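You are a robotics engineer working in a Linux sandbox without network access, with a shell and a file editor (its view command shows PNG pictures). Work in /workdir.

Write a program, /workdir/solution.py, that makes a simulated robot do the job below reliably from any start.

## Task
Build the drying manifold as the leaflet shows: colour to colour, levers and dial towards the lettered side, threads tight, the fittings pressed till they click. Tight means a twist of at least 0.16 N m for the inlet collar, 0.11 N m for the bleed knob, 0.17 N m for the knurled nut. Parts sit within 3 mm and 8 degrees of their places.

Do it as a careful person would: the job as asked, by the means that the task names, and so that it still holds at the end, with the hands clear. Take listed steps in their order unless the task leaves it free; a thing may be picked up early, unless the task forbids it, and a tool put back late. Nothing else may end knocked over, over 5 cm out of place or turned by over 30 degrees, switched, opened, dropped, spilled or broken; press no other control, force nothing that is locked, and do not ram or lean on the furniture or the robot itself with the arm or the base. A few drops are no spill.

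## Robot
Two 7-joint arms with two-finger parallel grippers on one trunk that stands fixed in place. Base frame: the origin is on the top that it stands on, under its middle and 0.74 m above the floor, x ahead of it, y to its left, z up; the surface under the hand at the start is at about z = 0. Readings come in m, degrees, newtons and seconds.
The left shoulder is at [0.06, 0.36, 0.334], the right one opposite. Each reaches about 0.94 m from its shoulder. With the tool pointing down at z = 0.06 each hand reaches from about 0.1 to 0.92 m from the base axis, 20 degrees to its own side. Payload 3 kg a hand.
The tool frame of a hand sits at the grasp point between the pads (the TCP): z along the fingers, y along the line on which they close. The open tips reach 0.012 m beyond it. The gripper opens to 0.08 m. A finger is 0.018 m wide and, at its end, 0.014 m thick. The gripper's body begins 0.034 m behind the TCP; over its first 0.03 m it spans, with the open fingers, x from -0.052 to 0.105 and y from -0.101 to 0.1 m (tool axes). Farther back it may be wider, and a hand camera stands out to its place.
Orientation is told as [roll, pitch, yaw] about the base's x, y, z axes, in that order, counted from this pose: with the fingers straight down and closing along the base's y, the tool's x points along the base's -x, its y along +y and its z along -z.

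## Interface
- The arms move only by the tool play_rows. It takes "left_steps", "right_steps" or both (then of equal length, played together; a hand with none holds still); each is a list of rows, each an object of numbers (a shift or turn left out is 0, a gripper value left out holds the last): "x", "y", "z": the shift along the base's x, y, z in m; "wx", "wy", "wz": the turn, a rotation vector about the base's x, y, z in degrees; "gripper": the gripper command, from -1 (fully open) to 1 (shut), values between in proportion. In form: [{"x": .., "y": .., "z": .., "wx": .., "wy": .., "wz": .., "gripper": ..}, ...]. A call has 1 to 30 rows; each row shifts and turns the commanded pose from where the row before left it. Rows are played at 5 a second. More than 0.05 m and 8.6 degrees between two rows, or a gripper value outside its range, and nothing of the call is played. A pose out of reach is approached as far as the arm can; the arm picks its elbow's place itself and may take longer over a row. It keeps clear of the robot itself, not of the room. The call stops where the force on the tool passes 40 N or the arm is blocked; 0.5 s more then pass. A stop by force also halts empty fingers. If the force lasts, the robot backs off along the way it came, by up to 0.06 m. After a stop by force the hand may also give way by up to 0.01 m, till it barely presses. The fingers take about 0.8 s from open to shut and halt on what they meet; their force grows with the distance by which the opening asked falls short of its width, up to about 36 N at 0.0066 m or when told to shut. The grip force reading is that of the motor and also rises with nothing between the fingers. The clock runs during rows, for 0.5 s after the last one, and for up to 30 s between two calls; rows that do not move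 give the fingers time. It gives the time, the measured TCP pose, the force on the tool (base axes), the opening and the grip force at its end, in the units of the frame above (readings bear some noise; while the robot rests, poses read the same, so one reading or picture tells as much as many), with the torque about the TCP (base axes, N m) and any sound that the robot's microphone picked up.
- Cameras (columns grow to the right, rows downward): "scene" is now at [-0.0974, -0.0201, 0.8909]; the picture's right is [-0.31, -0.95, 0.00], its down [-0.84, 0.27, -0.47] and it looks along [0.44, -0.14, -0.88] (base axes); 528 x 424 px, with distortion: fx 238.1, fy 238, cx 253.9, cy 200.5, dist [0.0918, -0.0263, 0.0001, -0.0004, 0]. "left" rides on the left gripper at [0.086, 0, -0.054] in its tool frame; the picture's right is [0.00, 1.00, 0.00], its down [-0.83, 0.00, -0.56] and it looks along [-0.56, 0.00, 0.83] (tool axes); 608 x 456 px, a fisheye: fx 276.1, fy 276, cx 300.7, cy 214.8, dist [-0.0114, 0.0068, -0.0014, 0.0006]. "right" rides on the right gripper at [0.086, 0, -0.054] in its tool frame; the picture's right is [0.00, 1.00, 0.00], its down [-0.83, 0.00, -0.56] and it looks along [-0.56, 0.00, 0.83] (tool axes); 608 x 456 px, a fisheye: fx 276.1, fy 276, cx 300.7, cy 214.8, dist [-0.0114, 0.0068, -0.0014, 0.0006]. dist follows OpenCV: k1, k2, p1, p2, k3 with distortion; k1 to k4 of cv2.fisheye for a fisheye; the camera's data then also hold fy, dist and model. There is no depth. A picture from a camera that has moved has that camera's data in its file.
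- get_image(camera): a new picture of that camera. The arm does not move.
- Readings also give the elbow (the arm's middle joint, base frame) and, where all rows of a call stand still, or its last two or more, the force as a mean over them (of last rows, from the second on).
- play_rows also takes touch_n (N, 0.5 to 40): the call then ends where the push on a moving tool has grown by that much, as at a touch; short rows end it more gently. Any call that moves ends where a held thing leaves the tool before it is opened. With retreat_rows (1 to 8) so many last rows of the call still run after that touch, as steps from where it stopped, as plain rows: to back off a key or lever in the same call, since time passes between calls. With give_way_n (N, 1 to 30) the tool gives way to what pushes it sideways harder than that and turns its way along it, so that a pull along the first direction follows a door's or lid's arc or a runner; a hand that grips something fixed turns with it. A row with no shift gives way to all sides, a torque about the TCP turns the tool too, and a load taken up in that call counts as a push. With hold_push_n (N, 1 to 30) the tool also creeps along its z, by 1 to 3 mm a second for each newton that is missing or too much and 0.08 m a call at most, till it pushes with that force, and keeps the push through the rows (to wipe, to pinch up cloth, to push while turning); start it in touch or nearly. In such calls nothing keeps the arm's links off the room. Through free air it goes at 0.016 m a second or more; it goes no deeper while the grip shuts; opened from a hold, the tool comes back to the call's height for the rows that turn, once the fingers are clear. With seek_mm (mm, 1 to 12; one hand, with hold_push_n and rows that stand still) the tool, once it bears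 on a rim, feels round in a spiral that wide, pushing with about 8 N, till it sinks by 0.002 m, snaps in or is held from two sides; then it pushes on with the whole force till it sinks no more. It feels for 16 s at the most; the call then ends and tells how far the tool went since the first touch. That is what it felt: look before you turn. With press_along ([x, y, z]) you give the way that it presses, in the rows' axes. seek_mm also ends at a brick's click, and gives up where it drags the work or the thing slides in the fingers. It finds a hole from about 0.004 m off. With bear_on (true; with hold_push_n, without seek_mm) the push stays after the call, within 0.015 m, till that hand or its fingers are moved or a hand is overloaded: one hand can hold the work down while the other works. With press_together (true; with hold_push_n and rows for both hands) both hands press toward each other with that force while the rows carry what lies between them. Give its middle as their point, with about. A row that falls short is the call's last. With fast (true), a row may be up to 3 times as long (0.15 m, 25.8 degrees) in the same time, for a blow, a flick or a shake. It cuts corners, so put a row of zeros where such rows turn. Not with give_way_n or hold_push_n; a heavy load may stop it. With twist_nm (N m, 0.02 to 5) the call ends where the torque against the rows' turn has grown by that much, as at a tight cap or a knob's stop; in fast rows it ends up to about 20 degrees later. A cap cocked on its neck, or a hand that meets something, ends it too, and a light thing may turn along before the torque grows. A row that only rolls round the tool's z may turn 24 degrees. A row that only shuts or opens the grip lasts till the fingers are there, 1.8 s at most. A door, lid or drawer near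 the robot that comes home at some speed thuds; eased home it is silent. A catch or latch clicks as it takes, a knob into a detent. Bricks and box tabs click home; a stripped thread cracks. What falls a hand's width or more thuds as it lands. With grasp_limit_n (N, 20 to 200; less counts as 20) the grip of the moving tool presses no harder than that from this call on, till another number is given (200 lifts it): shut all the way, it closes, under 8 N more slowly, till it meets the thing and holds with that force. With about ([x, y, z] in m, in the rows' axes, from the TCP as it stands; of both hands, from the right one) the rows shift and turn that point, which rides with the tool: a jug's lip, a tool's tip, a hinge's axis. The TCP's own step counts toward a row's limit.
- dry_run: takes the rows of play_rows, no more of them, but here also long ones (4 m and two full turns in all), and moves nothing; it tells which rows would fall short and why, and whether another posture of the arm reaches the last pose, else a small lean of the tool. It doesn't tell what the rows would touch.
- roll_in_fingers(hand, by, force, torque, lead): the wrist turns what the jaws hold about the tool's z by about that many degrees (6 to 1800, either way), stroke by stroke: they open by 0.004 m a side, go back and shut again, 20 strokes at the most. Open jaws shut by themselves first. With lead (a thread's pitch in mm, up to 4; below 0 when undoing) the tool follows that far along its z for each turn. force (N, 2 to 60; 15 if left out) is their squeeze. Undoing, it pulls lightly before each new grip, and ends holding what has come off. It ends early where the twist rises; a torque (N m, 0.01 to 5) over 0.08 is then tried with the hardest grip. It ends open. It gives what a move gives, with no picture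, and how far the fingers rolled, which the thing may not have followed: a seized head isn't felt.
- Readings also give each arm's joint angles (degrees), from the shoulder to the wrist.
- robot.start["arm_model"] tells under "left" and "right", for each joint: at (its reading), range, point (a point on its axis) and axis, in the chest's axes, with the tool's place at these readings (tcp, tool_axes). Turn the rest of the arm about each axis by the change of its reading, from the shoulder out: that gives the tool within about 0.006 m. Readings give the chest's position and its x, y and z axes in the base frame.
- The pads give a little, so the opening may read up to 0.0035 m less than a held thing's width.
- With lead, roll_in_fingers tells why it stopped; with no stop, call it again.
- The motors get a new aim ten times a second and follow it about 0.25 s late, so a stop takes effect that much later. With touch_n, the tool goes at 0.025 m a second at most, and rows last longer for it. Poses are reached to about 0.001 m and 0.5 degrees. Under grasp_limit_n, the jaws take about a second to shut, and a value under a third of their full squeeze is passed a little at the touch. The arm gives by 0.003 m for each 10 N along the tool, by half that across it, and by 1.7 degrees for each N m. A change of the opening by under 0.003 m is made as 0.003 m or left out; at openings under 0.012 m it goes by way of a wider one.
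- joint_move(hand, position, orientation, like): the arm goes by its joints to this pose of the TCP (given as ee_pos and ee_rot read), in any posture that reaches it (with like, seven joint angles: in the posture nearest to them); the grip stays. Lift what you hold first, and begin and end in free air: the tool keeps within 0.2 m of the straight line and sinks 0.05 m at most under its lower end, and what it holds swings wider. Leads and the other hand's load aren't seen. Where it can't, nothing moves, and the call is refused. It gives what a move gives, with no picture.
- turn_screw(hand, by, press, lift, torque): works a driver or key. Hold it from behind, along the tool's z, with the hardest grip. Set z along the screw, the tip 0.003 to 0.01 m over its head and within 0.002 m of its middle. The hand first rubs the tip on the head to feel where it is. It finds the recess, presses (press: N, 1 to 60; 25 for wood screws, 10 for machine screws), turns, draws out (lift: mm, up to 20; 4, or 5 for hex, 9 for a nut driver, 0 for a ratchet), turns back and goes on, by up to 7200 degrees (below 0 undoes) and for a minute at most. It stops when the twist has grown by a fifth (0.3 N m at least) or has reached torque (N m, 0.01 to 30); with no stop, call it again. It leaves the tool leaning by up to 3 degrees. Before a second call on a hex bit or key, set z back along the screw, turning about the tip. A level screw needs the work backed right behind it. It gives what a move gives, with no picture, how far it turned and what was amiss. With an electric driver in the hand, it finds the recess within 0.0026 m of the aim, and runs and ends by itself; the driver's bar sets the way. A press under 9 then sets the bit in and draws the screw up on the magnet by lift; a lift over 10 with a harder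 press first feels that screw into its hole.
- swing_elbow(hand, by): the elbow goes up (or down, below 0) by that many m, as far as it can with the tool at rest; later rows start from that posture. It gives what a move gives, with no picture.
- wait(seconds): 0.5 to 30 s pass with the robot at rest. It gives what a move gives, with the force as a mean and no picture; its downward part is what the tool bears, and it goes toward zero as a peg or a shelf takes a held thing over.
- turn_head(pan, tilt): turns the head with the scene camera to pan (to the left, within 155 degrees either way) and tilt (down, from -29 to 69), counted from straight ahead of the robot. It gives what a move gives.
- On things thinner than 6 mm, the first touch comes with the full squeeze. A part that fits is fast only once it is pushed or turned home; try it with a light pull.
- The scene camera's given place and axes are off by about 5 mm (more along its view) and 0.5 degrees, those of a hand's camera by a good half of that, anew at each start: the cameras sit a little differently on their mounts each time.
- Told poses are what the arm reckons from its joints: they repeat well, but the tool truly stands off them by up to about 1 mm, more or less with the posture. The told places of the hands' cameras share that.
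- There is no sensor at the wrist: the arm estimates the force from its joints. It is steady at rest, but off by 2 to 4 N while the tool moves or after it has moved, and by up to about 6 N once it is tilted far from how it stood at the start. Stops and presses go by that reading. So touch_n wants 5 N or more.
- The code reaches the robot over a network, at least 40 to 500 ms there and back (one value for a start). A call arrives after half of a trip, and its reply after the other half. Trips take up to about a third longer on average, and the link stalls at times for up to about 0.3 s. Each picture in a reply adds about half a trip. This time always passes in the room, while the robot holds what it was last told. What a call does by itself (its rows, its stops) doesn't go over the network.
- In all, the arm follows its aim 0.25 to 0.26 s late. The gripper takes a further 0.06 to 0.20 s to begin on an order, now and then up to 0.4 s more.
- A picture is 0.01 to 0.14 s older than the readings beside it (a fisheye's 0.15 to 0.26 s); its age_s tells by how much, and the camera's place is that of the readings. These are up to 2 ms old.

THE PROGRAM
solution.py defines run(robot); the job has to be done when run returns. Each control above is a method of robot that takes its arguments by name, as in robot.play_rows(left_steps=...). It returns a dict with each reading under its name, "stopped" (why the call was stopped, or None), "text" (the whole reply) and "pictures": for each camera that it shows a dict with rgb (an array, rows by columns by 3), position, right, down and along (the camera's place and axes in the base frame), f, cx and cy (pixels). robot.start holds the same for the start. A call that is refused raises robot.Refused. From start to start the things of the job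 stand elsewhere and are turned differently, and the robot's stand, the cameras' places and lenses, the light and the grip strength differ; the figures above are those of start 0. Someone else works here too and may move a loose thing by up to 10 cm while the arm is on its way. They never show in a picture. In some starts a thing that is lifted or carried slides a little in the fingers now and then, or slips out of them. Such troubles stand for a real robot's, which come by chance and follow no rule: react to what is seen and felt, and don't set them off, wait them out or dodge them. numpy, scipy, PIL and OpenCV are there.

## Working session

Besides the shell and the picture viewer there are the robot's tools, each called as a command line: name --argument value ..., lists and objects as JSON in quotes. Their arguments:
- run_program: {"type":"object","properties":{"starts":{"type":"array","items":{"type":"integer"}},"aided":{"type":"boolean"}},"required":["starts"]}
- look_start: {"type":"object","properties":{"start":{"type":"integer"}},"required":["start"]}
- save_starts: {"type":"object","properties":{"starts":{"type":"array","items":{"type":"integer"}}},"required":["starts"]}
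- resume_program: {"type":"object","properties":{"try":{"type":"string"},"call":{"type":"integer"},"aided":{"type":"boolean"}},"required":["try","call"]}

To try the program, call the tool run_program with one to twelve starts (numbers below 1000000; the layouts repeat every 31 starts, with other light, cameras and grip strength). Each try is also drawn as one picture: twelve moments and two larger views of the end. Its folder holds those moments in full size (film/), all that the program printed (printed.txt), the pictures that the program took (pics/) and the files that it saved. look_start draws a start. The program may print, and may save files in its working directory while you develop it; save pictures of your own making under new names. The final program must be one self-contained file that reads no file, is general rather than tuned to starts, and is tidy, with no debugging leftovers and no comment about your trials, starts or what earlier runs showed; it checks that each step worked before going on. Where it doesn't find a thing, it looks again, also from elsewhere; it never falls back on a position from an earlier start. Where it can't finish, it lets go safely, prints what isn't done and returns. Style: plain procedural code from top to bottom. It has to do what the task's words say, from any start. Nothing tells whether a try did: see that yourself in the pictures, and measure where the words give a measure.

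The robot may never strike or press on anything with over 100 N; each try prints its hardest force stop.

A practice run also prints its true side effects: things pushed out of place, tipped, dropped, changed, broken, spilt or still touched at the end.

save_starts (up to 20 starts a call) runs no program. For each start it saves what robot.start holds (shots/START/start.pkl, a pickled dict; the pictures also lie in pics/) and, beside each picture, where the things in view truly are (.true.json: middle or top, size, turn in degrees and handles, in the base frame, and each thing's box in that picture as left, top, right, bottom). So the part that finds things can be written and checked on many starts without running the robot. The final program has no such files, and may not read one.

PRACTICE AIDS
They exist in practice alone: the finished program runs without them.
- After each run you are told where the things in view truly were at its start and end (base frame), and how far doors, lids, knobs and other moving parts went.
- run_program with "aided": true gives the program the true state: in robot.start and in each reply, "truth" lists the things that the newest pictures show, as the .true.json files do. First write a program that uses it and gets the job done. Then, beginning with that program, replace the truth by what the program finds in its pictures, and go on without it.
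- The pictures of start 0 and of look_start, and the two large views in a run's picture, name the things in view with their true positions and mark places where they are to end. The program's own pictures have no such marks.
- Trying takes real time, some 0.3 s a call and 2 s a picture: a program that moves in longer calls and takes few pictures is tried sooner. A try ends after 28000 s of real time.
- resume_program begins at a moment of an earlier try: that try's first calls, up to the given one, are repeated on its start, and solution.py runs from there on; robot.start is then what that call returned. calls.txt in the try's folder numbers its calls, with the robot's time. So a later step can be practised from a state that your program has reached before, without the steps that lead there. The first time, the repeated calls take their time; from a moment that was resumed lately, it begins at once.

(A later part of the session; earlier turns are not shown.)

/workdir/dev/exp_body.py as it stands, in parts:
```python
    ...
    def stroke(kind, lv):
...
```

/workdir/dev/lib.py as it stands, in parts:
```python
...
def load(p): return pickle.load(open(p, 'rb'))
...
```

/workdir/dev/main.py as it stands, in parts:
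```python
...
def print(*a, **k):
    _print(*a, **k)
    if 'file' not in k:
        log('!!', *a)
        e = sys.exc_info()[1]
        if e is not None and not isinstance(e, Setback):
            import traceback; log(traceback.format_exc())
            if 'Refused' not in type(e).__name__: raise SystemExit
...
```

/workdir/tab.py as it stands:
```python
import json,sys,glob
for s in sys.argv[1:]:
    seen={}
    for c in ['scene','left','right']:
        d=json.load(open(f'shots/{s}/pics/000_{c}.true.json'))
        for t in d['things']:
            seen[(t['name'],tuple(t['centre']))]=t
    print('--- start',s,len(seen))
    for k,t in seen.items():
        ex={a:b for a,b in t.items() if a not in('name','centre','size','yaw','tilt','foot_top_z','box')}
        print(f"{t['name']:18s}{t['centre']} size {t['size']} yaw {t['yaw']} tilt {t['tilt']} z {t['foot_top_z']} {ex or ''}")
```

run_program --starts '[2,3,7,8,9,11,12,14]' --aided true

```text
start 2: the program ran to its end; ended at 719 s after 367 calls; force stops 0; side effects: none; picture: runs/025_start2/film.png
truly, at the start (base frame, m): manifold block middle [0.405, -0.18, 0.04], turned -90.0 degrees; pleated filter middle [0.477, 0.013, 0.03], turned -128.0 degrees; hanging eye middle [0.258, -0.18, 0.037], turned -90.0 degrees; inlet collar middle [0.473, 0.105, 0.034], turned -90.0 degrees; knurled nut middle [0.213, -0.139, 0.019], turned 103.0 degrees; knurled nut middle [0.115, -0.171, 0.01], turned -141.0 degrees; bleed knob middle [0.497, -0.431, 0.022], turned 111.0 degrees; pressure gauge middle [0.44, -0.42, 0.018], turned 41.0 degrees; blanking stopper middle [0.299, -0.079, 0.019], turned -59.0 degrees; blanking stopper middle [0.56, 0.05, 0.014], turned -9.0 degrees; red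 valve middle [0.313, -0.196, 0.017], turned 52.0 degrees; blue valve middle [0.597, 0.121, 0.008], turned -144.0 degrees; yellow valve middle [0.226, 0.081, 0.017], turned -156.0 degrees; green valve middle [0.389, 0.006, 0.036], turned -90.0 degrees; red hose tail middle [0.426, -0.491, 0.017], turned -171.0 degrees; blue hose tail middle [0.504, -0.327, 0.017], turned 130.0 degrees
truly, at the end (base frame, m): manifold block middle [0.405, -0.179, 0.04], turned -90.0 degrees; pleated filter middle [0.479, 0.013, 0.03], turned -128.0 degrees; hanging eye middle [0.434, -0.172, 0.077], turned 90.0 degrees; inlet collar middle [0.476, 0.105, 0.034], turned -90.0 degrees; knurled nut middle [0.433, -0.129, 0.064], turned -16.0 degrees; knurled nut middle [0.115, -0.171, 0.01], turned -141.0 degrees; bleed knob middle [0.498, -0.432, 0.022], turned 111.0 degrees; pressure gauge middle [0.441, -0.42, 0.018], turned 41.0 degrees; blanking stopper middle [0.301, -0.079, 0.019], turned -59.0 degrees; blanking stopper middle [0.56, 0.05, 0.014], turned -9.0 degrees; red valve middle [0.316, -0.197, 0.017], turned 53.0 degrees; blue valve middle [0.597, 0.121, 0.008], turned -144.0 degrees; yellow valve middle [0.228, 0.082, 0.017], turned -155.0 degrees; green valve middle [0.391, 0.006, 0.036], turned -90.0 degrees; red hose tail middle [0.428, -0.491, 0.018], turned -171.0 degrees; blue hose tail middle [0.505, -0.328, 0.018], turned 130.0 degrees

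start 3: the program ran to its end; ended at 697 s after 368 calls; force stops 0; side effects: none; picture: runs/025_start3/film.png
truly, at the start (base frame, m): manifold block middle [0.405, -0.18, 0.04], turned -90.0 degrees; pleated filter middle [0.45, 0.03, 0.03], turned 149.0 degrees; hanging eye middle [0.267, -0.129, 0.037], turned 55.0 degrees; inlet collar middle [0.473, 0.105, 0.034], turned -90.0 degrees; knurled nut middle [0.235, -0.221, 0.019], turned -174.0 degrees; knurled nut middle [0.195, -0.136, 0.019], turned -118.0 degrees; bleed knob middle [0.338, -0.474, 0.026], turned -90.0 degrees; pressure gauge middle [0.493, -0.407, 0.018], turned 36.0 degrees; blanking stopper middle [0.237, 0.122, 0.019], turned 151.0 degrees; blanking stopper middle [0.557, 0.062, 0.01], turned 72.0 degrees; red valve middle [0.295, 0.015, 0.017], turned -39.0 degrees; blue valve middle [0.389, 0.11, 0.036], turned -90.0 degrees; yellow valve middle [0.313, -0.233, 0.017], turned -89.0 degrees; green valve middle [0.389, 0.006, 0.036], turned -90.0 degrees; red hose tail middle [0.393, -0.474, 0.035], turned -90.0 degrees; blue hose tail middle [0.468, -0.352, 0.018], turned 160.0 degrees
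truly, at the end (base frame, m): manifold block middle [0.405, -0.18, 0.04], turned -90.0 degrees; pleated filter middle [0.451, 0.03, 0.03], turned 149.0 degrees; hanging eye middle [0.434, -0.172, 0.077], turned -90.0 degrees; inlet collar middle [0.474, 0.105, 0.034], turned -90.0 degrees; knurled nut middle [0.236, -0.221, 0.019], turned -174.0 degrees; knurled nut middle [0.433, -0.13, 0.064], turned 141.0 degrees; bleed knob middle [0.338, -0.474, 0.026], turned -90.0 degrees; pressure gauge middle [0.494, -0.408, 0.018], turned 36.0 degrees; blanking stopper middle [0.238, 0.121, 0.019], turned -126.0 degrees; blanking stopper middle [0.557, 0.062, 0.01], turned 72.0 degrees; red valve middle [0.296, 0.015, 0.017], turned -39.0 degrees; blue valve middle [0.39, 0.11, 0.036], turned -90.0 degrees; yellow valve middle [0.313, -0.234, 0.017], turned -87.0 degrees; green valve middle [0.39, 0.006, 0.036], turned -90.0 degrees; red hose tail middle [0.393, -0.474, 0.035], turned -90.0 degrees; blue hose tail middle [0.469, -0.348, 0.018], turned 89.0 degrees

start 7: the program ran to its end; ended at 742 s after 385 calls; force stops 0; side effects: none; picture: runs/025_start7/film.png
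truly, at the start (base frame, m): manifold block middle [0.405, -0.18, 0.04], turned -90.0 degrees; pleated filter middle [0.444, 0.032, 0.03], turned -98.0 degrees; hanging eye middle [0.272, -0.244, 0.037], turned 178.0 degrees; inlet collar middle [0.473, 0.105, 0.034], turned -90.0 degrees; knurled nut middle [0.204, -0.133, 0.019], turned 70.0 degrees; knurled nut middle [0.246, -0.188, 0.019], turned 134.0 degrees; bleed knob middle [0.469, -0.398, 0.022], turned 80.0 degrees; pressure gauge middle [0.433, -0.419, 0.018], turned -175.0 degrees; blanking stopper middle [0.232, 0.116, 0.019], turned -77.0 degrees; blanking stopper middle [0.506, -0.044, 0.019], turned 11.0 degrees; red valve middle [0.294, 0.087, 0.018], turned -42.0 degrees; blue valve middle [0.389, 0.11, 0.036], turned -90.0 degrees; yellow valve middle [0.281, -0.012, 0.017], turned 149.0 degrees; green valve middle [0.603, 0.072, 0.008], turned -173.0 degrees; red hose tail middle [0.447, -0.489, 0.018], turned -112.0 degrees; blue hose tail middle [0.338, -0.37, 0.035], turned -90.0 degrees
truly, at the end (base frame, m): manifold block middle [0.405, -0.179, 0.04], turned -90.0 degrees; pleated filter middle [0.445, 0.032, 0.03], turned -98.0 degrees; hanging eye middle [0.434, -0.172, 0.077], turned -90.0 degrees; inlet collar middle [0.474, 0.105, 0.034], turned -90.0 degrees; knurled nut middle [0.433, -0.129, 0.064], turned -48.0 degrees; knurled nut middle [0.247, -0.188, 0.019], turned 134.0 degrees; bleed knob middle [0.469, -0.398, 0.022], turned 80.0 degrees; pressure gauge middle [0.434, -0.419, 0.018], turned -175.0 degrees; blanking stopper middle [0.234, 0.117, 0.019], turned -77.0 degrees; blanking stopper middle [0.507, -0.044, 0.019], turned 11.0 degrees; red valve middle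 [0.296, 0.086, 0.017], turned -39.0 degrees; blue valve middle [0.39, 0.11, 0.036], turned -90.0 degrees; yellow valve middle [0.281, -0.011, 0.017], turned 150.0 degrees; red hose tail middle [0.447, -0.489, 0.018], turned -113.0 degrees; blue hose tail middle [0.339, -0.37, 0.035], turned -90.0 degrees; yellow hose tail middle [0.49, -0.459, 0.018], turned 89.0 degrees

start 8: the program ran to its end; ended at 830 s after 388 calls; force stops 0; side effects: none; picture: runs/025_start8/film.png
truly, at the start (base frame, m): manifold block middle [0.405, -0.18, 0.04], turned -90.0 degrees; pleated filter middle [0.578, 0.106, 0.021], turned 57.0 degrees; hanging eye middle [0.258, -0.122, 0.037], turned -77.0 degrees; inlet collar middle [0.441, 0.108, 0.034], turned -7.0 degrees; knurled nut middle [0.122, -0.215, 0.01], turned 137.0 degrees; knurled nut middle [0.216, -0.361, 0.019], turned -2.0 degrees; bleed knob middle [0.338, -0.474, 0.026], turned -90.0 degrees; pressure gauge middle [0.457, -0.447, 0.018], turned -145.0 degrees; blanking stopper middle [0.315, -0.124, 0.019], turned -91.0 degrees; blanking stopper middle [0.494, 0.019, 0.019], turned -124.0 degrees; red valve middle [0.285, 0.054, 0.017], turned 165.0 degrees; blue valve middle [0.433, 0.04, 0.017], turned 6.0 degrees; yellow valve middle [0.229, 0.051, 0.017], turned -174.0 degrees; green valve middle [0.389, 0.006, 0.036], turned -90.0 degrees; red hose tail middle [0.441, -0.388, 0.018], turned 87.0 degrees; blue hose tail middle [0.338, -0.37, 0.035], turned -90.0 degrees
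truly, at the end (base frame, m): manifold block middle [0.405, -0.179, 0.04], turned -89.0 degrees; pleated filter middle [0.578, 0.106, 0.021], turned 57.0 degrees; hanging eye middle [0.434, -0.17, 0.077], turned -90.0 degrees; inlet collar middle [0.444, 0.108, 0.034], turned -7.0 degrees; knurled nut middle [0.433, -0.129, 0.064], turned 21.0 degrees; knurled nut middle [0.217, -0.361, 0.019], turned -2.0 degrees; bleed knob middle [0.339, -0.474, 0.026], turned -90.0 degrees; pressure gauge middle [0.458, -0.447, 0.018], turned -146.0 degrees; blanking stopper middle [0.316, -0.124, 0.019], turned -177.0 degrees; blanking stopper middle [0.495, 0.019, 0.019], turned 151.0 degrees; red valve middle [0.288, 0.055, 0.017], turned 167.0 degrees; blue valve middle [0.437, 0.039, 0.017], turned 7.0 degrees; yellow valve middle [0.231, 0.052, 0.017], turned -172.0 degrees; green valve middle [0.392, 0.006, 0.036], turned -90.0 degrees; red hose tail middle [0.44, -0.385, 0.018], turned 133.0 degrees; blue hose tail middle [0.34, -0.37, 0.035], turned -90.0 degrees

start 9: the program ran to its end; ended at 791 s after 389 calls; force stops 0; side effects: none; picture: runs/025_start9/film.png
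truly, at the start (base frame, m): manifold block middle [0.405, -0.18, 0.04], turned -90.0 degrees; pleated filter middle [0.478, 0.025, 0.03], turned -90.0 degrees; hanging eye middle [0.27, -0.16, 0.037], turned 58.0 degrees; inlet collar middle [0.473, 0.105, 0.034], turned -90.0 degrees; knurled nut middle [0.223, -0.257, 0.019], turned -29.0 degrees; knurled nut middle [0.141, -0.196, 0.01], turned -178.0 degrees; bleed knob middle [0.484, -0.457, 0.022], turned -163.0 degrees; pressure gauge middle [0.393, -0.422, 0.045], turned -90.0 degrees; blanking stopper middle [0.214, 0.067, 0.019], turned 35.0 degrees; blanking stopper middle [0.393, 0.058, 0.026], turned -90.0 degrees; red valve middle [0.277, -0.08, 0.017], turned -24.0 degrees; blue valve middle [0.389, 0.11, 0.036], turned -90.0 degrees; yellow valve middle [0.229, 0.154, 0.008], turned 92.0 degrees; green valve middle [0.506, -0.123, 0.017], turned 86.0 degrees; red hose tail middle [0.445, -0.437, 0.017], turned -174.0 degrees; blue hose tail middle [0.441, -0.369, 0.017], turned -149.0 degrees
truly, at the end (base frame, m): manifold block middle [0.405, -0.18, 0.04], turned -90.0 degrees; pleated filter middle [0.48, 0.025, 0.03], turned -90.0 degrees; hanging eye middle [0.434, -0.171, 0.077], turned 90.0 degrees; inlet collar middle [0.475, 0.105, 0.034], turned -90.0 degrees; knurled nut middle [0.224, -0.257, 0.019], turned -29.0 degrees; knurled nut middle [0.433, -0.129, 0.064], turned 66.0 degrees; bleed knob middle [0.485, -0.457, 0.022], turned -164.0 degrees; pressure gauge middle [0.394, -0.422, 0.045], turned -90.0 degrees; blanking stopper middle [0.216, 0.068, 0.019], turned 35.0 degrees; blanking stopper middle [0.395, 0.058, 0.026], turned -90.0 degrees; red valve middle [0.279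, -0.081, 0.017], turned -22.0 degrees; blue valve middle [0.391, 0.11, 0.036], turned -90.0 degrees; yellow valve middle [0.229, 0.154, 0.008], turned 92.0 degrees; green valve middle [0.509, -0.122, 0.017], turned 88.0 degrees; red hose tail middle [0.446, -0.437, 0.018], turned -174.0 degrees; blue hose tail middle [0.442, -0.369, 0.018], turned -149.0 degrees

start 11: the program ran to its end; ended at 704 s after 368 calls; force stops 0; side effects: none; picture: runs/025_start11/film.png
truly, at the start (base frame, m): manifold block middle [0.405, -0.18, 0.04], turned -90.0 degrees; pleated filter middle [0.59, 0.068, 0.021], turned -91.0 degrees; hanging eye middle [0.227, 0.049, 0.037], turned -84.0 degrees; inlet collar middle [0.473, 0.105, 0.034], turned -90.0 degrees; knurled nut middle [0.166, -0.153, 0.01], turned -18.0 degrees; knurled nut middle [0.21, -0.069, 0.019], turned -21.0 degrees; bleed knob middle [0.448, -0.479, 0.022], turned 155.0 degrees; pressure gauge middle [0.503, -0.146, 0.018], turned -77.0 degrees; blanking stopper middle [0.279, 0.041, 0.019], turned -171.0 degrees; blanking stopper middle [0.555, 0.117, 0.01], turned 78.0 degrees; red valve middle [0.285, 0.082, 0.017], turned 6.0 degrees; blue valve middle [0.389, 0.11, 0.036], turned -90.0 degrees; yellow valve middle [0.302, -0.02, 0.018], turned -19.0 degrees; green valve middle [0.473, 0.039, 0.017], turned -113.0 degrees; red hose tail middle [0.393, -0.474, 0.035], turned -90.0 degrees; blue hose tail middle [0.338, -0.37, 0.035], turned -90.0 degrees
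truly, at the end (base frame, m): manifold block middle [0.405, -0.179, 0.04], turned -90.0 degrees; pleated filter middle [0.59, 0.068, 0.021], turned -91.0 degrees; hanging eye middle [0.434, -0.171, 0.077], turned 90.0 degrees; inlet collar middle [0.476, 0.105, 0.034], turned -90.0 degrees; knurled nut middle [0.166, -0.153, 0.01], turned -18.0 degrees; knurled nut middle [0.433, -0.129, 0.064], turned -136.0 degrees; bleed knob middle [0.449, -0.479, 0.022], turned 155.0 degrees; pressure gauge middle [0.505, -0.147, 0.018], turned -77.0 degrees; blanking stopper middle [0.281, 0.039, 0.019], turned -95.0 degrees; blanking stopper middle [0.555, 0.117, 0.01], turned 78.0 degrees; red valve middle [0.289, 0.082, 0.017], turned 8.0 degrees; blue valve middle [0.392, 0.11, 0.036], turned -90.0 degrees; yellow valve middle [0.304, -0.02, 0.017], turned -18.0 degrees; green valve middle [0.475, 0.038, 0.017], turned -111.0 degrees; red hose tail middle [0.394, -0.474, 0.035], turned -90.0 degrees; blue hose tail middle [0.339, -0.37, 0.035], turned -90.0 degrees

start 12: the program ran to its end; ended at 756 s after 400 calls; force stops 0; side effects: none; picture: runs/025_start12/film.png
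truly, at the start (base frame, m): manifold block middle [0.405, -0.18, 0.04], turned -90.0 degrees; pleated filter middle [0.478, 0.025, 0.03], turned -90.0 degrees; hanging eye middle [0.274, -0.137, 0.037], turned 131.0 degrees; inlet collar middle [0.604, 0.102, 0.025], turned -176.0 degrees; knurled nut middle [0.248, -0.023, 0.019], turned 18.0 degrees; knurled nut middle [0.243, -0.327, 0.019], turned 82.0 degrees; bleed knob middle [0.338, -0.474, 0.026], turned -90.0 degrees; pressure gauge middle [0.47, -0.467, 0.018], turned 128.0 degrees; blanking stopper middle [0.221, 0.05, 0.019], turned -117.0 degrees; blanking stopper middle [0.393, 0.058, 0.026], turned -90.0 degrees; red valve middle [0.296, 0.026, 0.017], turned -26.0 degrees; blue valve middle [0.389, 0.11, 0.036], turned -90.0 degrees; yellow valve middle [0.221, 0.092, 0.017], turned -122.0 degrees; green valve middle [0.389, 0.006, 0.036], turned -90.0 degrees; red hose tail middle [0.425, -0.482, 0.017], turned 164.0 degrees; blue hose tail middle [0.502, -0.255, 0.017], turned 137.0 degrees
truly, at the end (base frame, m): manifold block middle [0.405, -0.18, 0.04], turned -90.0 degrees; pleated filter middle [0.479, 0.025, 0.03], turned -90.0 degrees; hanging eye middle [0.434, -0.172, 0.077], turned 90.0 degrees; inlet collar middle [0.604, 0.102, 0.025], turned -176.0 degrees; knurled nut middle [0.433, -0.13, 0.064], turned -92.0 degrees; knurled nut middle [0.243, -0.327, 0.019], turned 82.0 degrees; bleed knob middle [0.338, -0.474, 0.026], turned -90.0 degrees; pressure gauge middle [0.47, -0.467, 0.018], turned 128.0 degrees; blanking stopper middle [0.222, 0.05, 0.019], turned -117.0 degrees; red valve middle [0.296, 0.026, 0.017], turned -26.0 degrees; blue valve middle [0.39, 0.11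, 0.036], turned -90.0 degrees; yellow valve middle [0.221, 0.092, 0.017], turned -121.0 degrees; green valve middle [0.39, 0.006, 0.036], turned -90.0 degrees; red hose tail middle [0.425, -0.482, 0.018], turned 164.0 degrees; blue hose tail middle [0.503, -0.255, 0.018], turned 137.0 degrees; yellow hose tail middle [0.502, -0.128, 0.018], turned 75.0 degrees
eye: stopped on the way

start 14: the program ran to its end; ended at 745 s after 392 calls; force stops 0; side effects: none; picture: runs/025_start14/film.png
truly, at the start (base frame, m): manifold block middle [0.405, 0.12, 0.04], turned -90.0 degrees; pleated filter middle [0.493, 0.343, 0.03], turned 15.0 degrees; hanging eye middle [0.275, 0.203, 0.037], turned 79.0 degrees; inlet collar middle [0.473, 0.405, 0.034], turned -90.0 degrees; knurled nut middle [0.109, 0.063, 0.01], turned -41.0 degrees; knurled nut middle [0.215, 0.037, 0.019], turned -41.0 degrees; bleed knob middle [0.44, -0.073, 0.022], turned -171.0 degrees; pressure gauge middle [0.488, -0.17, 0.018], turned -65.0 degrees; blanking stopper middle [0.279, 0.397, 0.019], turned -178.0 degrees; blanking stopper middle [0.574, 0.364, 0.01], turned -174.0 degrees; red valve middle [0.327, 0.358, 0.036], turned -90.0 degrees; blue valve middle [0.389, 0.41, 0.036], turned -90.0 degrees; yellow valve middle [0.327, 0.306, 0.036], turned -90.0 degrees; green valve middle [0.553, 0.415, 0.014], turned 133.0 degrees; red hose tail middle [0.393, -0.174, 0.035], turned -90.0 degrees; blue hose tail middle [0.444, -0.179, 0.017], turned -142.0 degrees
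truly, at the end (base frame, m): manifold block middle [0.405, 0.124, 0.04], turned -89.0 degrees; pleated filter middle [0.499, 0.346, 0.03], turned 15.0 degrees; hanging eye middle [0.431, 0.132, 0.077], turned 91.0 degrees; inlet collar middle [0.479, 0.408, 0.034], turned -90.0 degrees; knurled nut middle [0.109, 0.063, 0.01], turned -41.0 degrees; knurled nut middle [0.432, 0.175, 0.064], turned 19.0 degrees; bleed knob middle [0.444, -0.07, 0.022], turned -171.0 degrees; pressure gauge middle [0.492, -0.167, 0.018], turned -66.0 degrees; blanking stopper middle [0.282, 0.4, 0.019], turned -179.0 degrees; blanking stopper middle [0.574, 0.364, 0.01], turned -174.0 degrees; red valve middle [0.332, 0.361, 0.036], turned -90.0 degrees; blue valve middle [0.394, 0.413, 0.036], turned -90.0 degrees; yellow valve middle [0.332, 0.309, 0.036], turned -90.0 degrees; green valve middle [0.574, 0.4, 0.008], turned -43.0 degrees; red hose tail middle [0.397, -0.171, 0.035], turned -90.0 degrees; blue hose tail middle [0.447, -0.177, 0.018], turned -143.0 degrees
```

```bash
cd /workdir; cat > /tmp/st.py <<'E'
import re,glob,collections
tot=collections.defaultdict(lambda:[0,0])
for f in sorted(glob.glob('runs/025_*/log.txt')):
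    rows=[l.split() for l in open(f) if l.startswith('S ')]
    s=''
    for r in rows:
        k,lv,rolled,d,res=r[1],r[2],float(r[3]),float(r[4]),r[5]
        if k=='R': res='T' if d<20 else '-'
        ph='free' if rolled<2080 else 'tight'+lv if rolled>2260 else 'mid'
        tot[k,ph][0]+=res=='T'; tot[k,ph][1]+=1
        if rolled>2080: s+=k.lower() if res!='T' else k
    print(f.split('/')[1], s, rows[5][-1])
for k in sorted(tot): print(k,tot[k])
E
python /tmp/st.py; grep "^S " runs/025_start3/log.txt | tail -38 | cut -c1-100; grep "^S R" runs/025_start3/log.txt | tail -1;  grep -h "roll_in" runs/025_start3/log.txt | tail -12 | cut -c1-300
```

```text
025_start11 erbcdERBCDERBCDERBCDERBCDERBCDERBCdERBCDeR g30.0
025_start12 derbCDERBCDeRBCDeRBCDERBCdERBCdeRBCdERBCDER g31.5
025_start14 derbCDeRBCDERBCDERBCDERBCDeRBCDERBCDERBCDERBCDERBCDER g32.3
025_start2 derbcDERBCDERBCDeRBCDERBCdERBCDERBCdERBCDER g36.9
025_start3 rbcDeRBCdERBCDERBcDERBCDERBCdERBCDeRBCdeR g35.2
025_start7 derbCDERBCDERBCDERBCDERBCDERBCDeRBCDERBCDERBCdER g39.0
025_start8 derbCdeRBCDeRBCDERBCDERBCDERBCdERBCDERBCDER g36.1
025_start9 derbCDERBCDERBCDERBCdErBCDERBCDERBCDERBCDER g38.9
('A', 'free') [1, 128]
('B', 'free') [1, 72]
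('B', 'mid') [13, 21]
('B', 'tight11') [22, 22]
('B', 'tight7') [24, 24]
('C', 'free') [3, 72]
('C', 'mid') [18, 21]
('C', 'tight11') [22, 22]
('C', 'tight7') [23, 24]
('D', 'free') [1, 66]
('D', 'mid') [17, 26]
('D', 'tight11') [18, 23]
('D', 'tight7') [18, 24]
('E', 'free') [1, 65]
('E', 'mid') [12, 23]
('E', 'tight11') [21, 27]
('E', 'tight7') [21, 24]
('R', 'free') [0, 64]
('R', 'mid') [16, 24]
('R', 'tight11') [27, 27]
('R', 'tight7') [23, 24]
S D 11 2170 24 T [-0.2  0.1  0.5] w24.1 g35.0
S E 11 2194 24 - [-0.2 -0.1  0.4] w23.8 g34.6
S R 11 2199 5 T [ 0.3 -0.3 -0.1] w37.8 g0.1 t: 472.3 left_ee_pos: [0.4334, -0.1306, 0.0758] left_ee_
S B 11 2204 6 T [-0.  -0.5 -0.4] w23.8 g34.9
S C 11 2212 7 T [-0.1 -0.6  0.2] w23.8 g35.0
S D 11 2236 24 - [-0.4 -0.   0.4] w24.1 g34.8
S E 11 2248 12 T [-0.3 -0.   0.3] w23.8 g34.7
S R 11 2257 9 T [-0.3 -0.3 -0.2] w37.8 g0.0 t: 504.0 left_ee_pos: [0.4328, -0.1306, 0.0757] left_ee_
S B 11 2267 10 T [-0.4 -0.1 -0.3] w23.8 g34.7
S C 11 2276 8 T [-0.4 -0.  -0. ] w23.8 g34.8
S D 11 2285 9 T [-0.5 -0.2 -0.1] w23.8 g34.9
S E 11 2295 10 T [-0.6  0.4 -0.3] w23.8 g34.7
S R 11 2304 9 T [-0.6 -1.  -0.1] w37.8 g0.0 t: 534.6 left_ee_pos: [0.4325, -0.1313, 0.0758] left_ee_
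S B 7 2322 18 T [-0.4 -0.1  0.1] w24.1 g35.3
S C 7 2346 24 - [-0.5 -0.   0.1] w24.5 g34.6
S D 7 2361 14 T [-0.4 -0.  -0.6] w24.1 g35.1
S E 7 2368 8 T [-0.4 -0.5  0.1] w23.8 g34.3
S R 7 2377 9 T [-0.4  0.2 -0.1] w37.8 g0.1 t: 566.3 left_ee_pos: [0.4327, -0.1301, 0.0718] left_ee_r
S B 11 2387 10 T [-0.5 -0.  -0.3] w23.8 g34.8
S C 11 2395 7 T [-0.4 -0.2  0.6] w23.8 g34.7
S D 11 2407 12 T [-0.5 -0.1  0.3] w23.8 g34.7
S E 11 2416 9 T [-0.5 -0.1  0.1] w23.8 g34.9
S R 11 2425 9 T [-0.4 -0.2 -0.1] w37.8 g0.0 t: 597.0 left_ee_pos: [0.4327, -0.1305, 0.0758] left_ee_
S B 7 2437 12 T [-0.5 -0.3 -0. ] w23.8 g35.4
S C 7 2448 11 T [-0.5 -0.  -0. ] w23.8 g34.9
S D 7 2472 24 - [-0.6 -1.   0.1] w24.5 g35.7
S E 7 2485 13 T [-0.2 -0.8  0.2] w23.8 g34.8
S R 7 2494 9 T [-0.4 -0.7 -0.1] w37.8 g0.0 t: 628.9 left_ee_pos: [0.4327, -0.131, 0.0718] left_ee_ro
S B 11 2504 10 T [-0.5 -0.4  0.1] w23.8 g34.9
S C 11 2516 11 T [-0.5  0.1 -0. ] w23.8 g34.8
S D 11 2538 23 T [-0.6  0.4 -0.2] w24.1 g34.9
S E 11 2562 24 - [-0.8 -0.2  0.4] w24.1 g34.9
S R 11 2571 9 T [-0.3 -0.  -0.3] w37.8 g0.1 t: 661.5 left_ee_pos: [0.4328, -0.1303, 0.0756] left_ee_
S B 7 2582 11 T [-0.4 -0.3 -0.1] w23.8 g35.0
S C 7 2590 8 T [-0.4  0.2 -0.3] w23.8 g34.6
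S D 7 2614 24 - [-0.5 -0.1  0.1] w24.5 g34.9
S E 7 2637 24 - [-0.6  0.6 -0.2] w24.5 g34.9
S R 7 2643 6 T [-0.3 -0.7  0.3] w37.8 g0.1 t: 694.6 left_ee_pos: [0.4328, -0.131, 0.0722] left_ee_ro
S R 7 2643 6 T [-0.3 -0.7  0.3] w37.8 g0.1 t: 694.6 left_ee_pos: [0.4328, -0.131, 0.0722] left_ee_rot: [0.0, -0.7, -83.8] left_ft_force: [0.3, 1.0, 1.2] left_mean force: [0.29, 0.99, 1.16] left_moment: [0.07, -0.08, 0.08] left_width: 0.0378 left_grasp_force: 0.1 left_joint angles: [32.6, 35.9, 20.2, 111.9, -19.9, 35.0, -18.2] left_elbow: [0.2529, 0.202, 0.545] right_ee_pos: [0.3299, -0.6798, 0.33] right_ee_rot: [0.2, -0.1, -29.9] right_ft_
   #200 roll_in_fingers l {'hand': 'left', 'by': 24, 'force': 60, 'torque': 0.2, 'lead': 1.25} {'fingers rolled': 24.0, 'strokes': 1} p[ 433.3 -129.9   75.9] f[0.4, -0.5, 1.2] m0.14 w38.2
   #215 roll_in_fingers l {'hand': 'left', 'by': 24, 'force': 60, 'torque': 0.2, 'lead': 1.25} {'fingers rolled': 24.0, 'strokes': 1} p[ 433.2 -129.6   75.6] f[1.3, -0.5, 1.3] m0.16 w38.2
   #230 roll_in_fingers l {'hand': 'left', 'by': 24, 'force': 60, 'torque': 0.2, 'lead': 1.25} {'fingers rolled': 24.0, 'strokes': 1} p[ 432.8 -130.6   75.9] f[0.1, 0.3, 1.2] m0.34 w37.8
   #245 roll_in_fingers l {'hand': 'left', 'by': 24, 'force': 60, 'torque': 0.2, 'lead': 1.25} {'fingers rolled': 24.0, 'strokes': 1} p[ 433.  -130.1   75.4] f[1.5, -0.9, 1.6] m0.24 w38.2
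   #260 roll_in_fingers l {'hand': 'left', 'by': 24, 'force': 60, 'torque': 0.2, 'lead': 1.25} {'stopped': 'the twist at the wrist rose to the torque asked for', 'fingers rolled': 1.0, 'strokes': 2} p[ 433.4 -130.6   75.8] f[-0.6, -0.3, 0.8] m0.04 w37.8
   #275 roll_in_fingers l {'hand': 'left', 'by': 24, 'force': 60, 'torque': 0.2, 'lead': 1.25} {'stopped': 'the twist at the wrist rose to the torque asked for', 'fingers rolled': 9.0, 'strokes': 2} p[ 432.8 -130.6   75.7] f[0.6, 0.5, 0.2] m0.3 w37.8
   #290 roll_in_fingers l {'hand': 'left', 'by': 24, 'force': 60, 'torque': 0.2, 'lead': 1.25} {'stopped': 'the twist at the wrist rose to the torque asked for', 'fingers rolled': 9.0, 'strokes': 2} p[ 432.5 -131.3   75.8] f[0.5, 0.7, 1.0] m0.18 w37.8
   #305 roll_in_fingers l {'hand': 'left', 'by': 24, 'force': 60, 'torque': 0.2, 'lead': 1.25} {'stopped': 'the twist at the wrist rose to the torque asked for', 'fingers rolled': 9.0, 'strokes': 2} p[ 432.7 -130.1   71.8] f[0.6, -0.2, 1.7] m0.06 w37.8
   #320 roll_in_fingers l {'hand': 'left', 'by': 24, 'force': 60, 'torque': 0.2, 'lead': 1.25} {'stopped': 'the twist at the wrist rose to the torque asked for', 'fingers rolled': 9.0, 'strokes': 2} p[ 432.7 -130.5   75.8] f[1.6, 0.4, 1.8] m0.07 w37.8
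   #335 roll_in_fingers l {'hand': 'left', 'by': 24, 'force': 60, 'torque': 0.2, 'lead': 1.25} {'stopped': 'the twist at the wrist rose to the torque asked for', 'fingers rolled': 2.0, 'strokes': 2} p[ 432.7 -131.    71.8] f[0.4, -0.3, 0.7] m0.12 w37.8
   #350 roll_in_fingers l {'hand': 'left', 'by': 24, 'force': 60, 'torque': 0.2, 'lead': 1.25} {'stopped': 'the twist at the wrist rose to the torque asked for', 'fingers rolled': 1.0, 'strokes': 2} p[ 432.8 -130.3   75.6] f[0.0, 1.1, 1.0] m-0.03 w37.8
   #365 roll_in_fingers l {'hand': 'left', 'by': 24, 'force': 60, 'torque': 0.2, 'lead': 1.25} {'stopped': 'the twist at the wrist rose to the torque asked for', 'fingers rolled': 2.0, 'strokes': 2} p[ 432.8 -131.    72.2] f[0.3, 1.0, 1.2] m0.08 w37.8
```

```bash
cd /workdir; cat dev/ed.py
python dev/lg.py 024_start73 | awk '/== mount 9/,/== mount 10/' | cut -c1-170; python dev/lg.py 024_start73 | awk '/== mount 13/,/== mount 14/' | cut -c1-170
```

```text
P='/workdir/dev/parts/'
def sub(path, a, b, new):
    path=path if path.startswith('/') else P+path.removesuffix('.py')+'.py'
    s=open(path).read(); i=s.index(a); j=s.index(b,i+1) if b else len(s)
    open(path,'w').write(s[:i]+new+s[j:])
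def rep(path, a, b, n=1):
    path=path if path.startswith('/') else P+path.removesuffix('.py')+'.py'
    s=open(path).read(); assert s.count(a)>=1, 'not found: '+a[:60]
    assert n!=1 or s.count(a)==1, 'ambiguous: '+a[:60]
    open(path,'w').write(s.replace(a,b))
== mount 9 red valve call 826 t 1663 real 1919
 confirm red valve pic95 n2 0.68 at [289.4 80.1 17.8] tilt 90 err [1.4 0.1 0.8] tt 90
== free 9 red valve call 832 t 1671 real 1925
 take red valve right any w49 o63 cost 3.0 lean 0
 taken pic96 w48.2
 put down red valve w48.2
 #847 r row 3: touch p[237.6 -1.5 22.7] f[0.6, 2.7, -1.6] w48.2
 release rise -17.0
 confirm red valve pic98 n2 0.75 at [239. -0.1 17.5] tilt 90 err [0. -0.1 0.5] tt 90
 take red valve left foot w12 o26 cost 0.0 lean 0
 taken pic99 w10.4
 regard after pic101 0.20 at [384.8 -19.4 234.4] tilt 41 err [0.8 6.6 11.4] tt 76
!! red valve: it has turned in the fingers
 put down red valve w10.6
 #880 l row 2: touch p[217.1 -4.2 45.6] f[-0.1, 1.2, -0.2] w10.6
 #881 l row 3: touch p[217.2 -4.1 45.4] f[0.7, 0.0, 0.1] w10.6
 release rise 3.7
 #885 joint_move l hand: left, position: [0.33, 0.68, 0.33], orientation: [0, 0, 30], like: [-20.0, -25.0, -28.0, 142.0, -13.0, 61.0, -9.0] p[329.6 681. 330.1] f[-0.6, -0
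== mount 9 red valve call 885 t 1781 real 1993
 confirm red valve pic103 n2 0.78 at [232.2 -12.4 17.5] tilt 90 err [0.2 0.6 0.5] tt 90
 take red valve left foot w12 o26 cost 0.0 lean 0
 taken pic104 w10.4
 regard after pic106 0.44 at [383.7 -16.6 230.3] tilt 50 err [-0.3 2.4 -0.7] tt 45
 handed w19.4
 regard after pic107 0.42 at [366. -60.5 129.7] tilt 0 err [1. -0.5 -1.3] tt 2 yaw -178 true -179.0
 #922 r row 6: touch p[370.3 -60. 86.8] f[1.1, -1.6, 4.2] w19.4
 #923 r hp7 p[370.1 -60.2 82.2] f[1.2, 1.0, 2.7] w19.4
 #924 r hp7 p[370.5 -60.1 80.6] f[0.1, 0.3, 5.1] w19.4
 entered rise 3.8
 #925 r hp26, give_way_n: 4 heard: snap p[370.2 -59.7 75.4] f[0.0, 0.7, 25.3] w19.4
 #926 r hp4, give_way_n: 4 p[369.8 -60. 75.5] f[3.9, 2.9, 2.3] w19.4
 release rise -1.3
 inspect pic108 0.44 rise -2.2 at [368.6 -60.2 57.8] tilt 0 err [3.6 -0.2 -2.2] tt 1 yaw 179 true 178.0
== mount 10 blue valve call 929 t 1868 real 2058
== mount 13 red tail call 1104 t 2214 real 2289
 confirm red tail pic135 n2 0.51 at [394.7 -475.2 35.] tilt 0 err [-0.3 -1.2 -0.] tt 0
 take red tail right top w12 o26 cost 0.0 lean 0
 taken pic136 w10.3
 regard after pic137 0.24 at [371.3 -59.5 127.4] tilt 0 err [-1.7 -0.5 -0.6] tt 0
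 #1125 r row 6: touch p[372.1 -59.5 123.8] f[-0.9, 1.5, -0.5] w10.3
 #1126 r hp7 p[372.5 -59.5 123.7] f[-2.7, 0.7, 7.3] w10.3
 #1127 r hp8, seek4 row 10: sank, the right: [-0.0052, 0.0003, -0.0114] p[367.5 -59.3 112.1] f[-0.5, 0.8, -2.4] w10.3
 entered rise 1.1
 #1128 r hp26, give_way_n: 4 heard: snap p[369.4 -58.3 109.9] f[-1.4, 0.1, 26.1] w10.4
 #1129 r hp4, give_way_n: 4 p[368.1 -58.9 109.9] f[3.7, 4.7, 2.2] w10.4
 release rise -1.0
 inspect pic138 0.41 rise -1.7 at [371.7 -60. 92.4] tilt 0 err [1.7 -1. -1.6] tt 0
== mount 14 blue tail call 1132 t 2268 real 2330
```

```bash
cd /workdir; cat > /tmp/vy.py <<'E'
import glob,pickle,re,sys
import numpy as np
for run in sys.argv[1:]:
    print(run); last={}
    for f in sorted(glob.glob(f'runs/{run}/*_[0-9][0-9][0-9].pkl'),key=lambda f:f[-7:]):
        if '/ck_' in f: continue
        d=pickle.load(open(f,'rb')); kind=d['world']['parts'][d['i']]['kind']
        if d['i']<9: continue
        b=[t['yaw'] for t in d['truth'] if t['name']=='manifold block']
        ys={t['name'][:-6]:(t['yaw']-b[0]+180)%360-180 for t in d['truth'] if 'valve' in t['name'] and b and abs(t['centre'][2]-0.06)<0.003}
        ch={k:v for k,v in ys.items() if k not in last or abs(last[k]-v)>1.5}
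        last.update(ys)
        h=d['world']['parts'][d['i']]['hand'] or d['world']['parts'][d['i']]['seater']
        if ch or (d['i']>12 and 'confirm' not in f): print('  ',f.split('/')[-1],kind,ch, d['reading'][h+'_ee_rot'] if h else '')
E
python /tmp/vy.py 024_start73 024_start4 024_start77 024_start84
```

```text
024_start73
   inspect_108.pkl red valve {'red': -1.0} [1.0, -0.5, -4.5]
   inspect_113.pkl blue valve {'blue': 2.0} [0.0, -1.4, 3.0]
   inspect_123.pkl yellow valve {'yellow': 2.0} [0.3, -0.3, 0.9]
   inspect_133.pkl green valve {'green': -1.0} [0.0, 0.4, -3.6]
   regard_137.pkl red tail {} [-0.1, 0.4, -1.5]
   inspect_138.pkl red tail {'red': 11.0} [-1.1, -0.2, -0.4]
   regard_142.pkl blue tail {} [0.0, 0.2, -1.1]
   inspect_143.pkl blue tail {} [0.0, 0.6, -0.8]
   regard_151.pkl yellow tail {} [-0.1, -44.8, -89.9]
   regard_152.pkl yellow tail {} [-0.3, 0.2, -0.9]
   inspect_153.pkl yellow tail {} [-0.4, 0.6, -0.9]
   regard_158.pkl green tail {} [-0.1, -45.2, 90.2]
   regard_159.pkl green tail {} [-0.5, 0.1, -1.2]
   inspect_160.pkl green tail {} [0.1, 0.0, -1.2]
024_start4
   inspect_105.pkl red valve {'red': 3.0} [-0.6, 0.1, 1.3]
   inspect_112.pkl blue valve {'blue': 0.0} [0.0, 0.1, -3.5]
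   inspect_119.pkl yellow valve {'yellow': 3.0} [0.2, 0.2, 2.9]
   inspect_129.pkl green valve {'green': 0.0} [-0.4, -1.2, -3.4]
   regard_134.pkl red tail {} [-0.1, -44.9, -90.1]
   regard_135.pkl red tail {} [0.1, -0.4, -1.2]
   inspect_136.pkl red tail {'red': 6.0} [-0.6, 0.4, -1.3]
   regard_141.pkl blue tail {} [0.2, -52.5, 89.8]
   regard_146.pkl blue tail {} [0.0, -44.9, -90.1]
   regard_147.pkl blue tail {} [0.3, -0.4, -1.4]
   inspect_148.pkl blue tail {} [0.0, 0.3, -1.6]
   regard_153.pkl yellow tail {} [-0.4, -45.1, 90.3]
   regard_154.pkl yellow tail {} [0.0, 0.5, -1.3]
   inspect_155.pkl yellow tail {} [-0.5, -0.3, -0.8]
   regard_163.pkl green tail {} [0.0, -45.0, -89.8]
   regard_164.pkl green tail {} [-0.2, 0.0, -0.7]
   inspect_165.pkl green tail {} [0.2, 0.3, -1.0]
024_start77
   inspect_112.pkl red valve {'red': 0.0} [0.3, -0.1, -1.0]
   inspect_122.pkl blue valve {'blue': 1.0} [-0.1, 0.2, 0.2]
   inspect_129.pkl yellow valve {'yellow': 1.0} [-0.3, 0.2, 0.6]
   inspect_134.pkl green valve {'green': 4.0} [-0.6, -0.3, -14.4]
   inspect_142.pkl green valve {'green': 1.0} [0.1, -0.4, -13.6]
   regard_147.pkl red tail {} [0.0, -45.2, -90.3]
   regard_152.pkl red tail {} [0.2, -45.0, 89.5]
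   regard_153.pkl red tail {} [-0.3, 0.2, -1.6]
   inspect_154.pkl red tail {} [0.5, 0.3, -1.6]
   regard_158.pkl blue tail {} [0.1, -0.3, -1.7]
   inspect_159.pkl blue tail {} [-0.1, -0.6, -1.5]
   regard_170.pkl yellow tail {} [-0.3, -45.1, 90.0]
   regard_171.pkl yellow tail {} [-0.1, 0.4, -1.6]
   inspect_172.pkl yellow tail {} [1.0, 0.2, -0.7]
   regard_180.pkl green tail {} [0.1, -44.9, 89.7]
   regard_181.pkl green tail {} [0.0, -0.2, -1.4]
   inspect_182.pkl green tail {} [0.1, -0.1, -1.5]
024_start84
   inspect_093.pkl red valve {'red': 0.0} [0.5, -0.5, -2.0]
   inspect_098.pkl blue valve {'blue': 2.0} [0.1, -0.3, 2.8]
   inspect_108.pkl yellow valve {'yellow': -1.0} [0.0, 0.5, 2.0]
   inspect_113.pkl green valve {'green': 4.0} [0.7, -1.6, -10.0]
   inspect_117.pkl green valve {'green': -2.0} [0.0, -0.2, -11.8]
   regard_125.pkl red tail {} [-0.2, -44.7, 90.0]
   regard_126.pkl red tail {} [0.0, -0.1, 0.6]
   inspect_127.pkl red tail {} [0.1, 0.3, 0.0]
   regard_135.pkl blue tail {} [-0.4, -45.2, 90.3]
   regard_136.pkl blue tail {} [-0.1, 0.5, 0.4]
   inspect_137.pkl blue tail {} [0.0, 0.6, 0.3]
   regard_142.pkl yellow tail {} [-0.1, -44.9, 90.2]
   regard_143.pkl yellow tail {} [0.2, 0.0, 0.6]
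   inspect_144.pkl yellow tail {} [0.0, 0.3, 0.6]
   regard_151.pkl green tail {} [0.0, 0.3, 0.5]
   inspect_152.pkl green tail {} [0.0, 0.1, 0.3]
```

```bash
cd /workdir; python dev/lg.py 024_start68 | cut -c1-170 | head -60; python tab.py 6 | head -30
```

```text
survey [green valve 0.46, blue tail 0.51] t 68 real 464
 confirm stopper pic19 n2 0.75 at [545. -43.9 9.9] tilt 90 err [0. 0.1 -0.1] tt 90
== free 7 stopper call 42 t 108 real 504
 confirm collar pic21 n2 0.70 at [472.7 5. 34.] tilt 0 err [-0.3 0. -0.] tt 0
 take collar left top w34 o48 cost 0.0 lean 0
 taken pic22 w32.9
 put down collar w32.9
 #66 l row 4: touch p[261.4 84.3 49.2] f[-0.4, -0.2, 0.7] w32.9
 release rise -47.4
 confirm stopper pic24 n2 0.78 at [545. -44.3 9.9] tilt 90 err [-0. -0.3 -0.1] tt 90
== free 7 stopper call 75 t 182 real 622
 #77 joint_move r hand: right, position: [0.33, -0.68, 0.33], orientation: [0, 0, -30], like: [-20.0, -25.0, -28.0, 142.0, -13.0, 61.0, -9.0] p[329.7 -680.1 329.8] f[-0.7
 confirm filter pic26 n2 0.75 at [586.5 9.6 21.] tilt 0 err [-0.5 0.6 -0.] tt 0
 take filter left top w36 o50 cost 0.0 lean 0
 taken pic27 w34.6
 put down filter w34.6
 #98 l row 3: touch p[185.4 84.3 38.6] f[-0.4, 0.2, -0.5] w34.6
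 release rise -33.4
 #102 joint_move l hand: left, position: [0.33, 0.68, 0.33], orientation: [0, 0, 30], like: [-20.0, -25.0, -28.0, 142.0, -13.0, 61.0, -9.0] p[329.8 680.5 330.] f[0.1, -1.
 confirm stopper pic29 n2 0.77 at [545. -44.1 9.9] tilt 90 err [-0. -0.1 -0.1] tt 90
== free 7 stopper call 108 t 255 real 706
 push stopper right [521.1 -56. 24.9] step [24.7 24.7 0.] lean 20
 confirm stopper pic31 n2 0.84 at [576.9 -11.9 9.9] tilt 90 err [0.9 -0.9 -0.1] tt 90
 confirm yellow tail pic33 n2 0.71 at [425.8 -475.5 17.4] tilt 90
== free 15 yellow tail call 129 t 303 real 753
 confirm blue tail pic35 n2 0.68 at [339.4 -471.2 35.] tilt 0 err [1.4 -1.2 -0.] tt 0
 take blue tail right top w12 o26 cost 1.3 lean 15
 taken pic36 w10.3
 put down blue tail w10.3
 #150 r row 3: touch p[279.9 0.9 51.5] f[-0.8, 2.1, -0.5] w10.0
 release rise -61.4
 confirm yellow tail pic38 n2 0.67 at [425.8 -475.2 17.4] tilt 90
== free 15 yellow tail call 158 t 358 real 808
 confirm red tail pic40 n2 0.61 at [393.9 -575.2 35.] tilt 0 err [0.9 -1.2 -0.] tt 0
 take red tail right top w12 o26 cost 0.0 lean 0
 taken pic41 w10.5
 put down red tail w10.5
 #179 r row 3: touch p[234.9 -120. 48.9] f[-0.3, -0.1, 1.8] w10.5
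 release rise -62.2
 confirm yellow tail pic43 n2 0.68 at [426.2 -475.1 17.4] tilt 90
== free 15 yellow tail call 187 t 410 real 848
 confirm gauge pic45 n2 0.75 at [498.8 -490.2 18.1] tilt 90 err [0.8 -1.2 0.1] tt 90
 take gauge right foot w14 o28 cost 0.0 lean 0
 taken pic46 w14.6
 put down gauge w14.6
 release rise -18.4
 confirm yellow tail pic48 n2 0.69 at [426. -475.4 17.4] tilt 90
== free 15 yellow tail call 217 t 466 real 894
 confirm green tail pic50 n2 0.71 at [431.6 -562.2 17.4] tilt 90
 take green tail right any w25 o39 cost 7.4 lean 15
 taken pic51 w16.2
 put down green tail w15.9
 #238 r row 3: touch p[453.4 -7. 25.] f[1.3, -0.6, 1.3] w15.9
 release rise -53.6
 confirm yellow tail pic53 n2 0.69 at [425.8 -475.5 17.4] tilt 90
== free 15 yellow tail call 246 t 524 real 938
 confirm knob pic55 n2 0.82 at [338.3 -575.5 25.] tilt 0 err [0.3 -1.5 -1.] tt 0
 take knob right top w26 o40 cost 0.0 lean 0
 taken pic56 w24.8
 put down knob w24.8
--- start 6 16
manifold block    [0.405, -0.28, 0.04] size [0.3, 0.128, 0.061] yaw -90.0 tilt 0 z [0.009, 0.07] 
pleated filter    [0.587, 0.009, 0.021] size [0.036, 0.036, 0.042] yaw 100.0 tilt 0 z [0.0, 0.042] 
hanging eye       [0.266, -0.346, 0.037] size [0.112, 0.026, 0.056] yaw 173.0 tilt 0 z [0.009, 0.065] 
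inlet collar      [0.473, 0.005, 0.034] size [0.056, 0.056, 0.05] yaw -90.0 tilt 0 z [0.009, 0.059] 
knurled nut       [0.241, -0.503, 0.019] size [0.025, 0.025, 0.019] yaw -15.0 tilt 0 z [0.009, 0.028] 
knurled nut       [0.144, -0.435, 0.01] size [0.025, 0.025, 0.019] yaw 110.0 tilt 0 z [0.0, 0.019] 
bleed knob        [0.338, -0.574, 0.026] size [0.026, 0.026, 0.026] yaw -90.0 tilt 0 z [0.013, 0.039] 
pressure gauge    [0.498, -0.489, 0.018] size [0.04, 0.018, 0.065] yaw 95.0 tilt 90 z [0.009, 0.027] 
blanking stopper  [0.235, 0.003, 0.019] size [0.02, 0.02, 0.028] yaw 114.0 tilt 90 z [0.009, 0.029] 
blanking stopper  [0.545, -0.044, 0.01] size [0.02, 0.02, 0.028] yaw 50.0 tilt 90 z [-0.002, 0.022] 
red valve         [0.261, -0.052, 0.017] size [0.02, 0.028, 0.048] yaw 43.0 tilt 90 z [0.003, 0.032] 
blue valve        [0.465, -0.092, 0.017] size [0.02, 0.028, 0.048] yaw -72.0 tilt 90 z [0.003, 0.032] 
yellow valve      [0.271, -0.253, 0.017] size [0.02, 0.028, 0.048] yaw -71.0 tilt 90 z [0.003, 0.032] 
green valve       [0.389, -0.094, 0.036] size [0.02, 0.028, 0.048] yaw -90.0 tilt 0 z [0.012, 0.06] 
red hose tail     [0.393, -0.574, 0.035] size [0.017, 0.017, 0.046] yaw -90.0 tilt 0 z [0.012, 0.058] 
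blue hose tail    [0.338, -0.47, 0.035] size [0.017, 0.017, 0.046] yaw -90.0 tilt 0 z [0.012, 0.058] 
```

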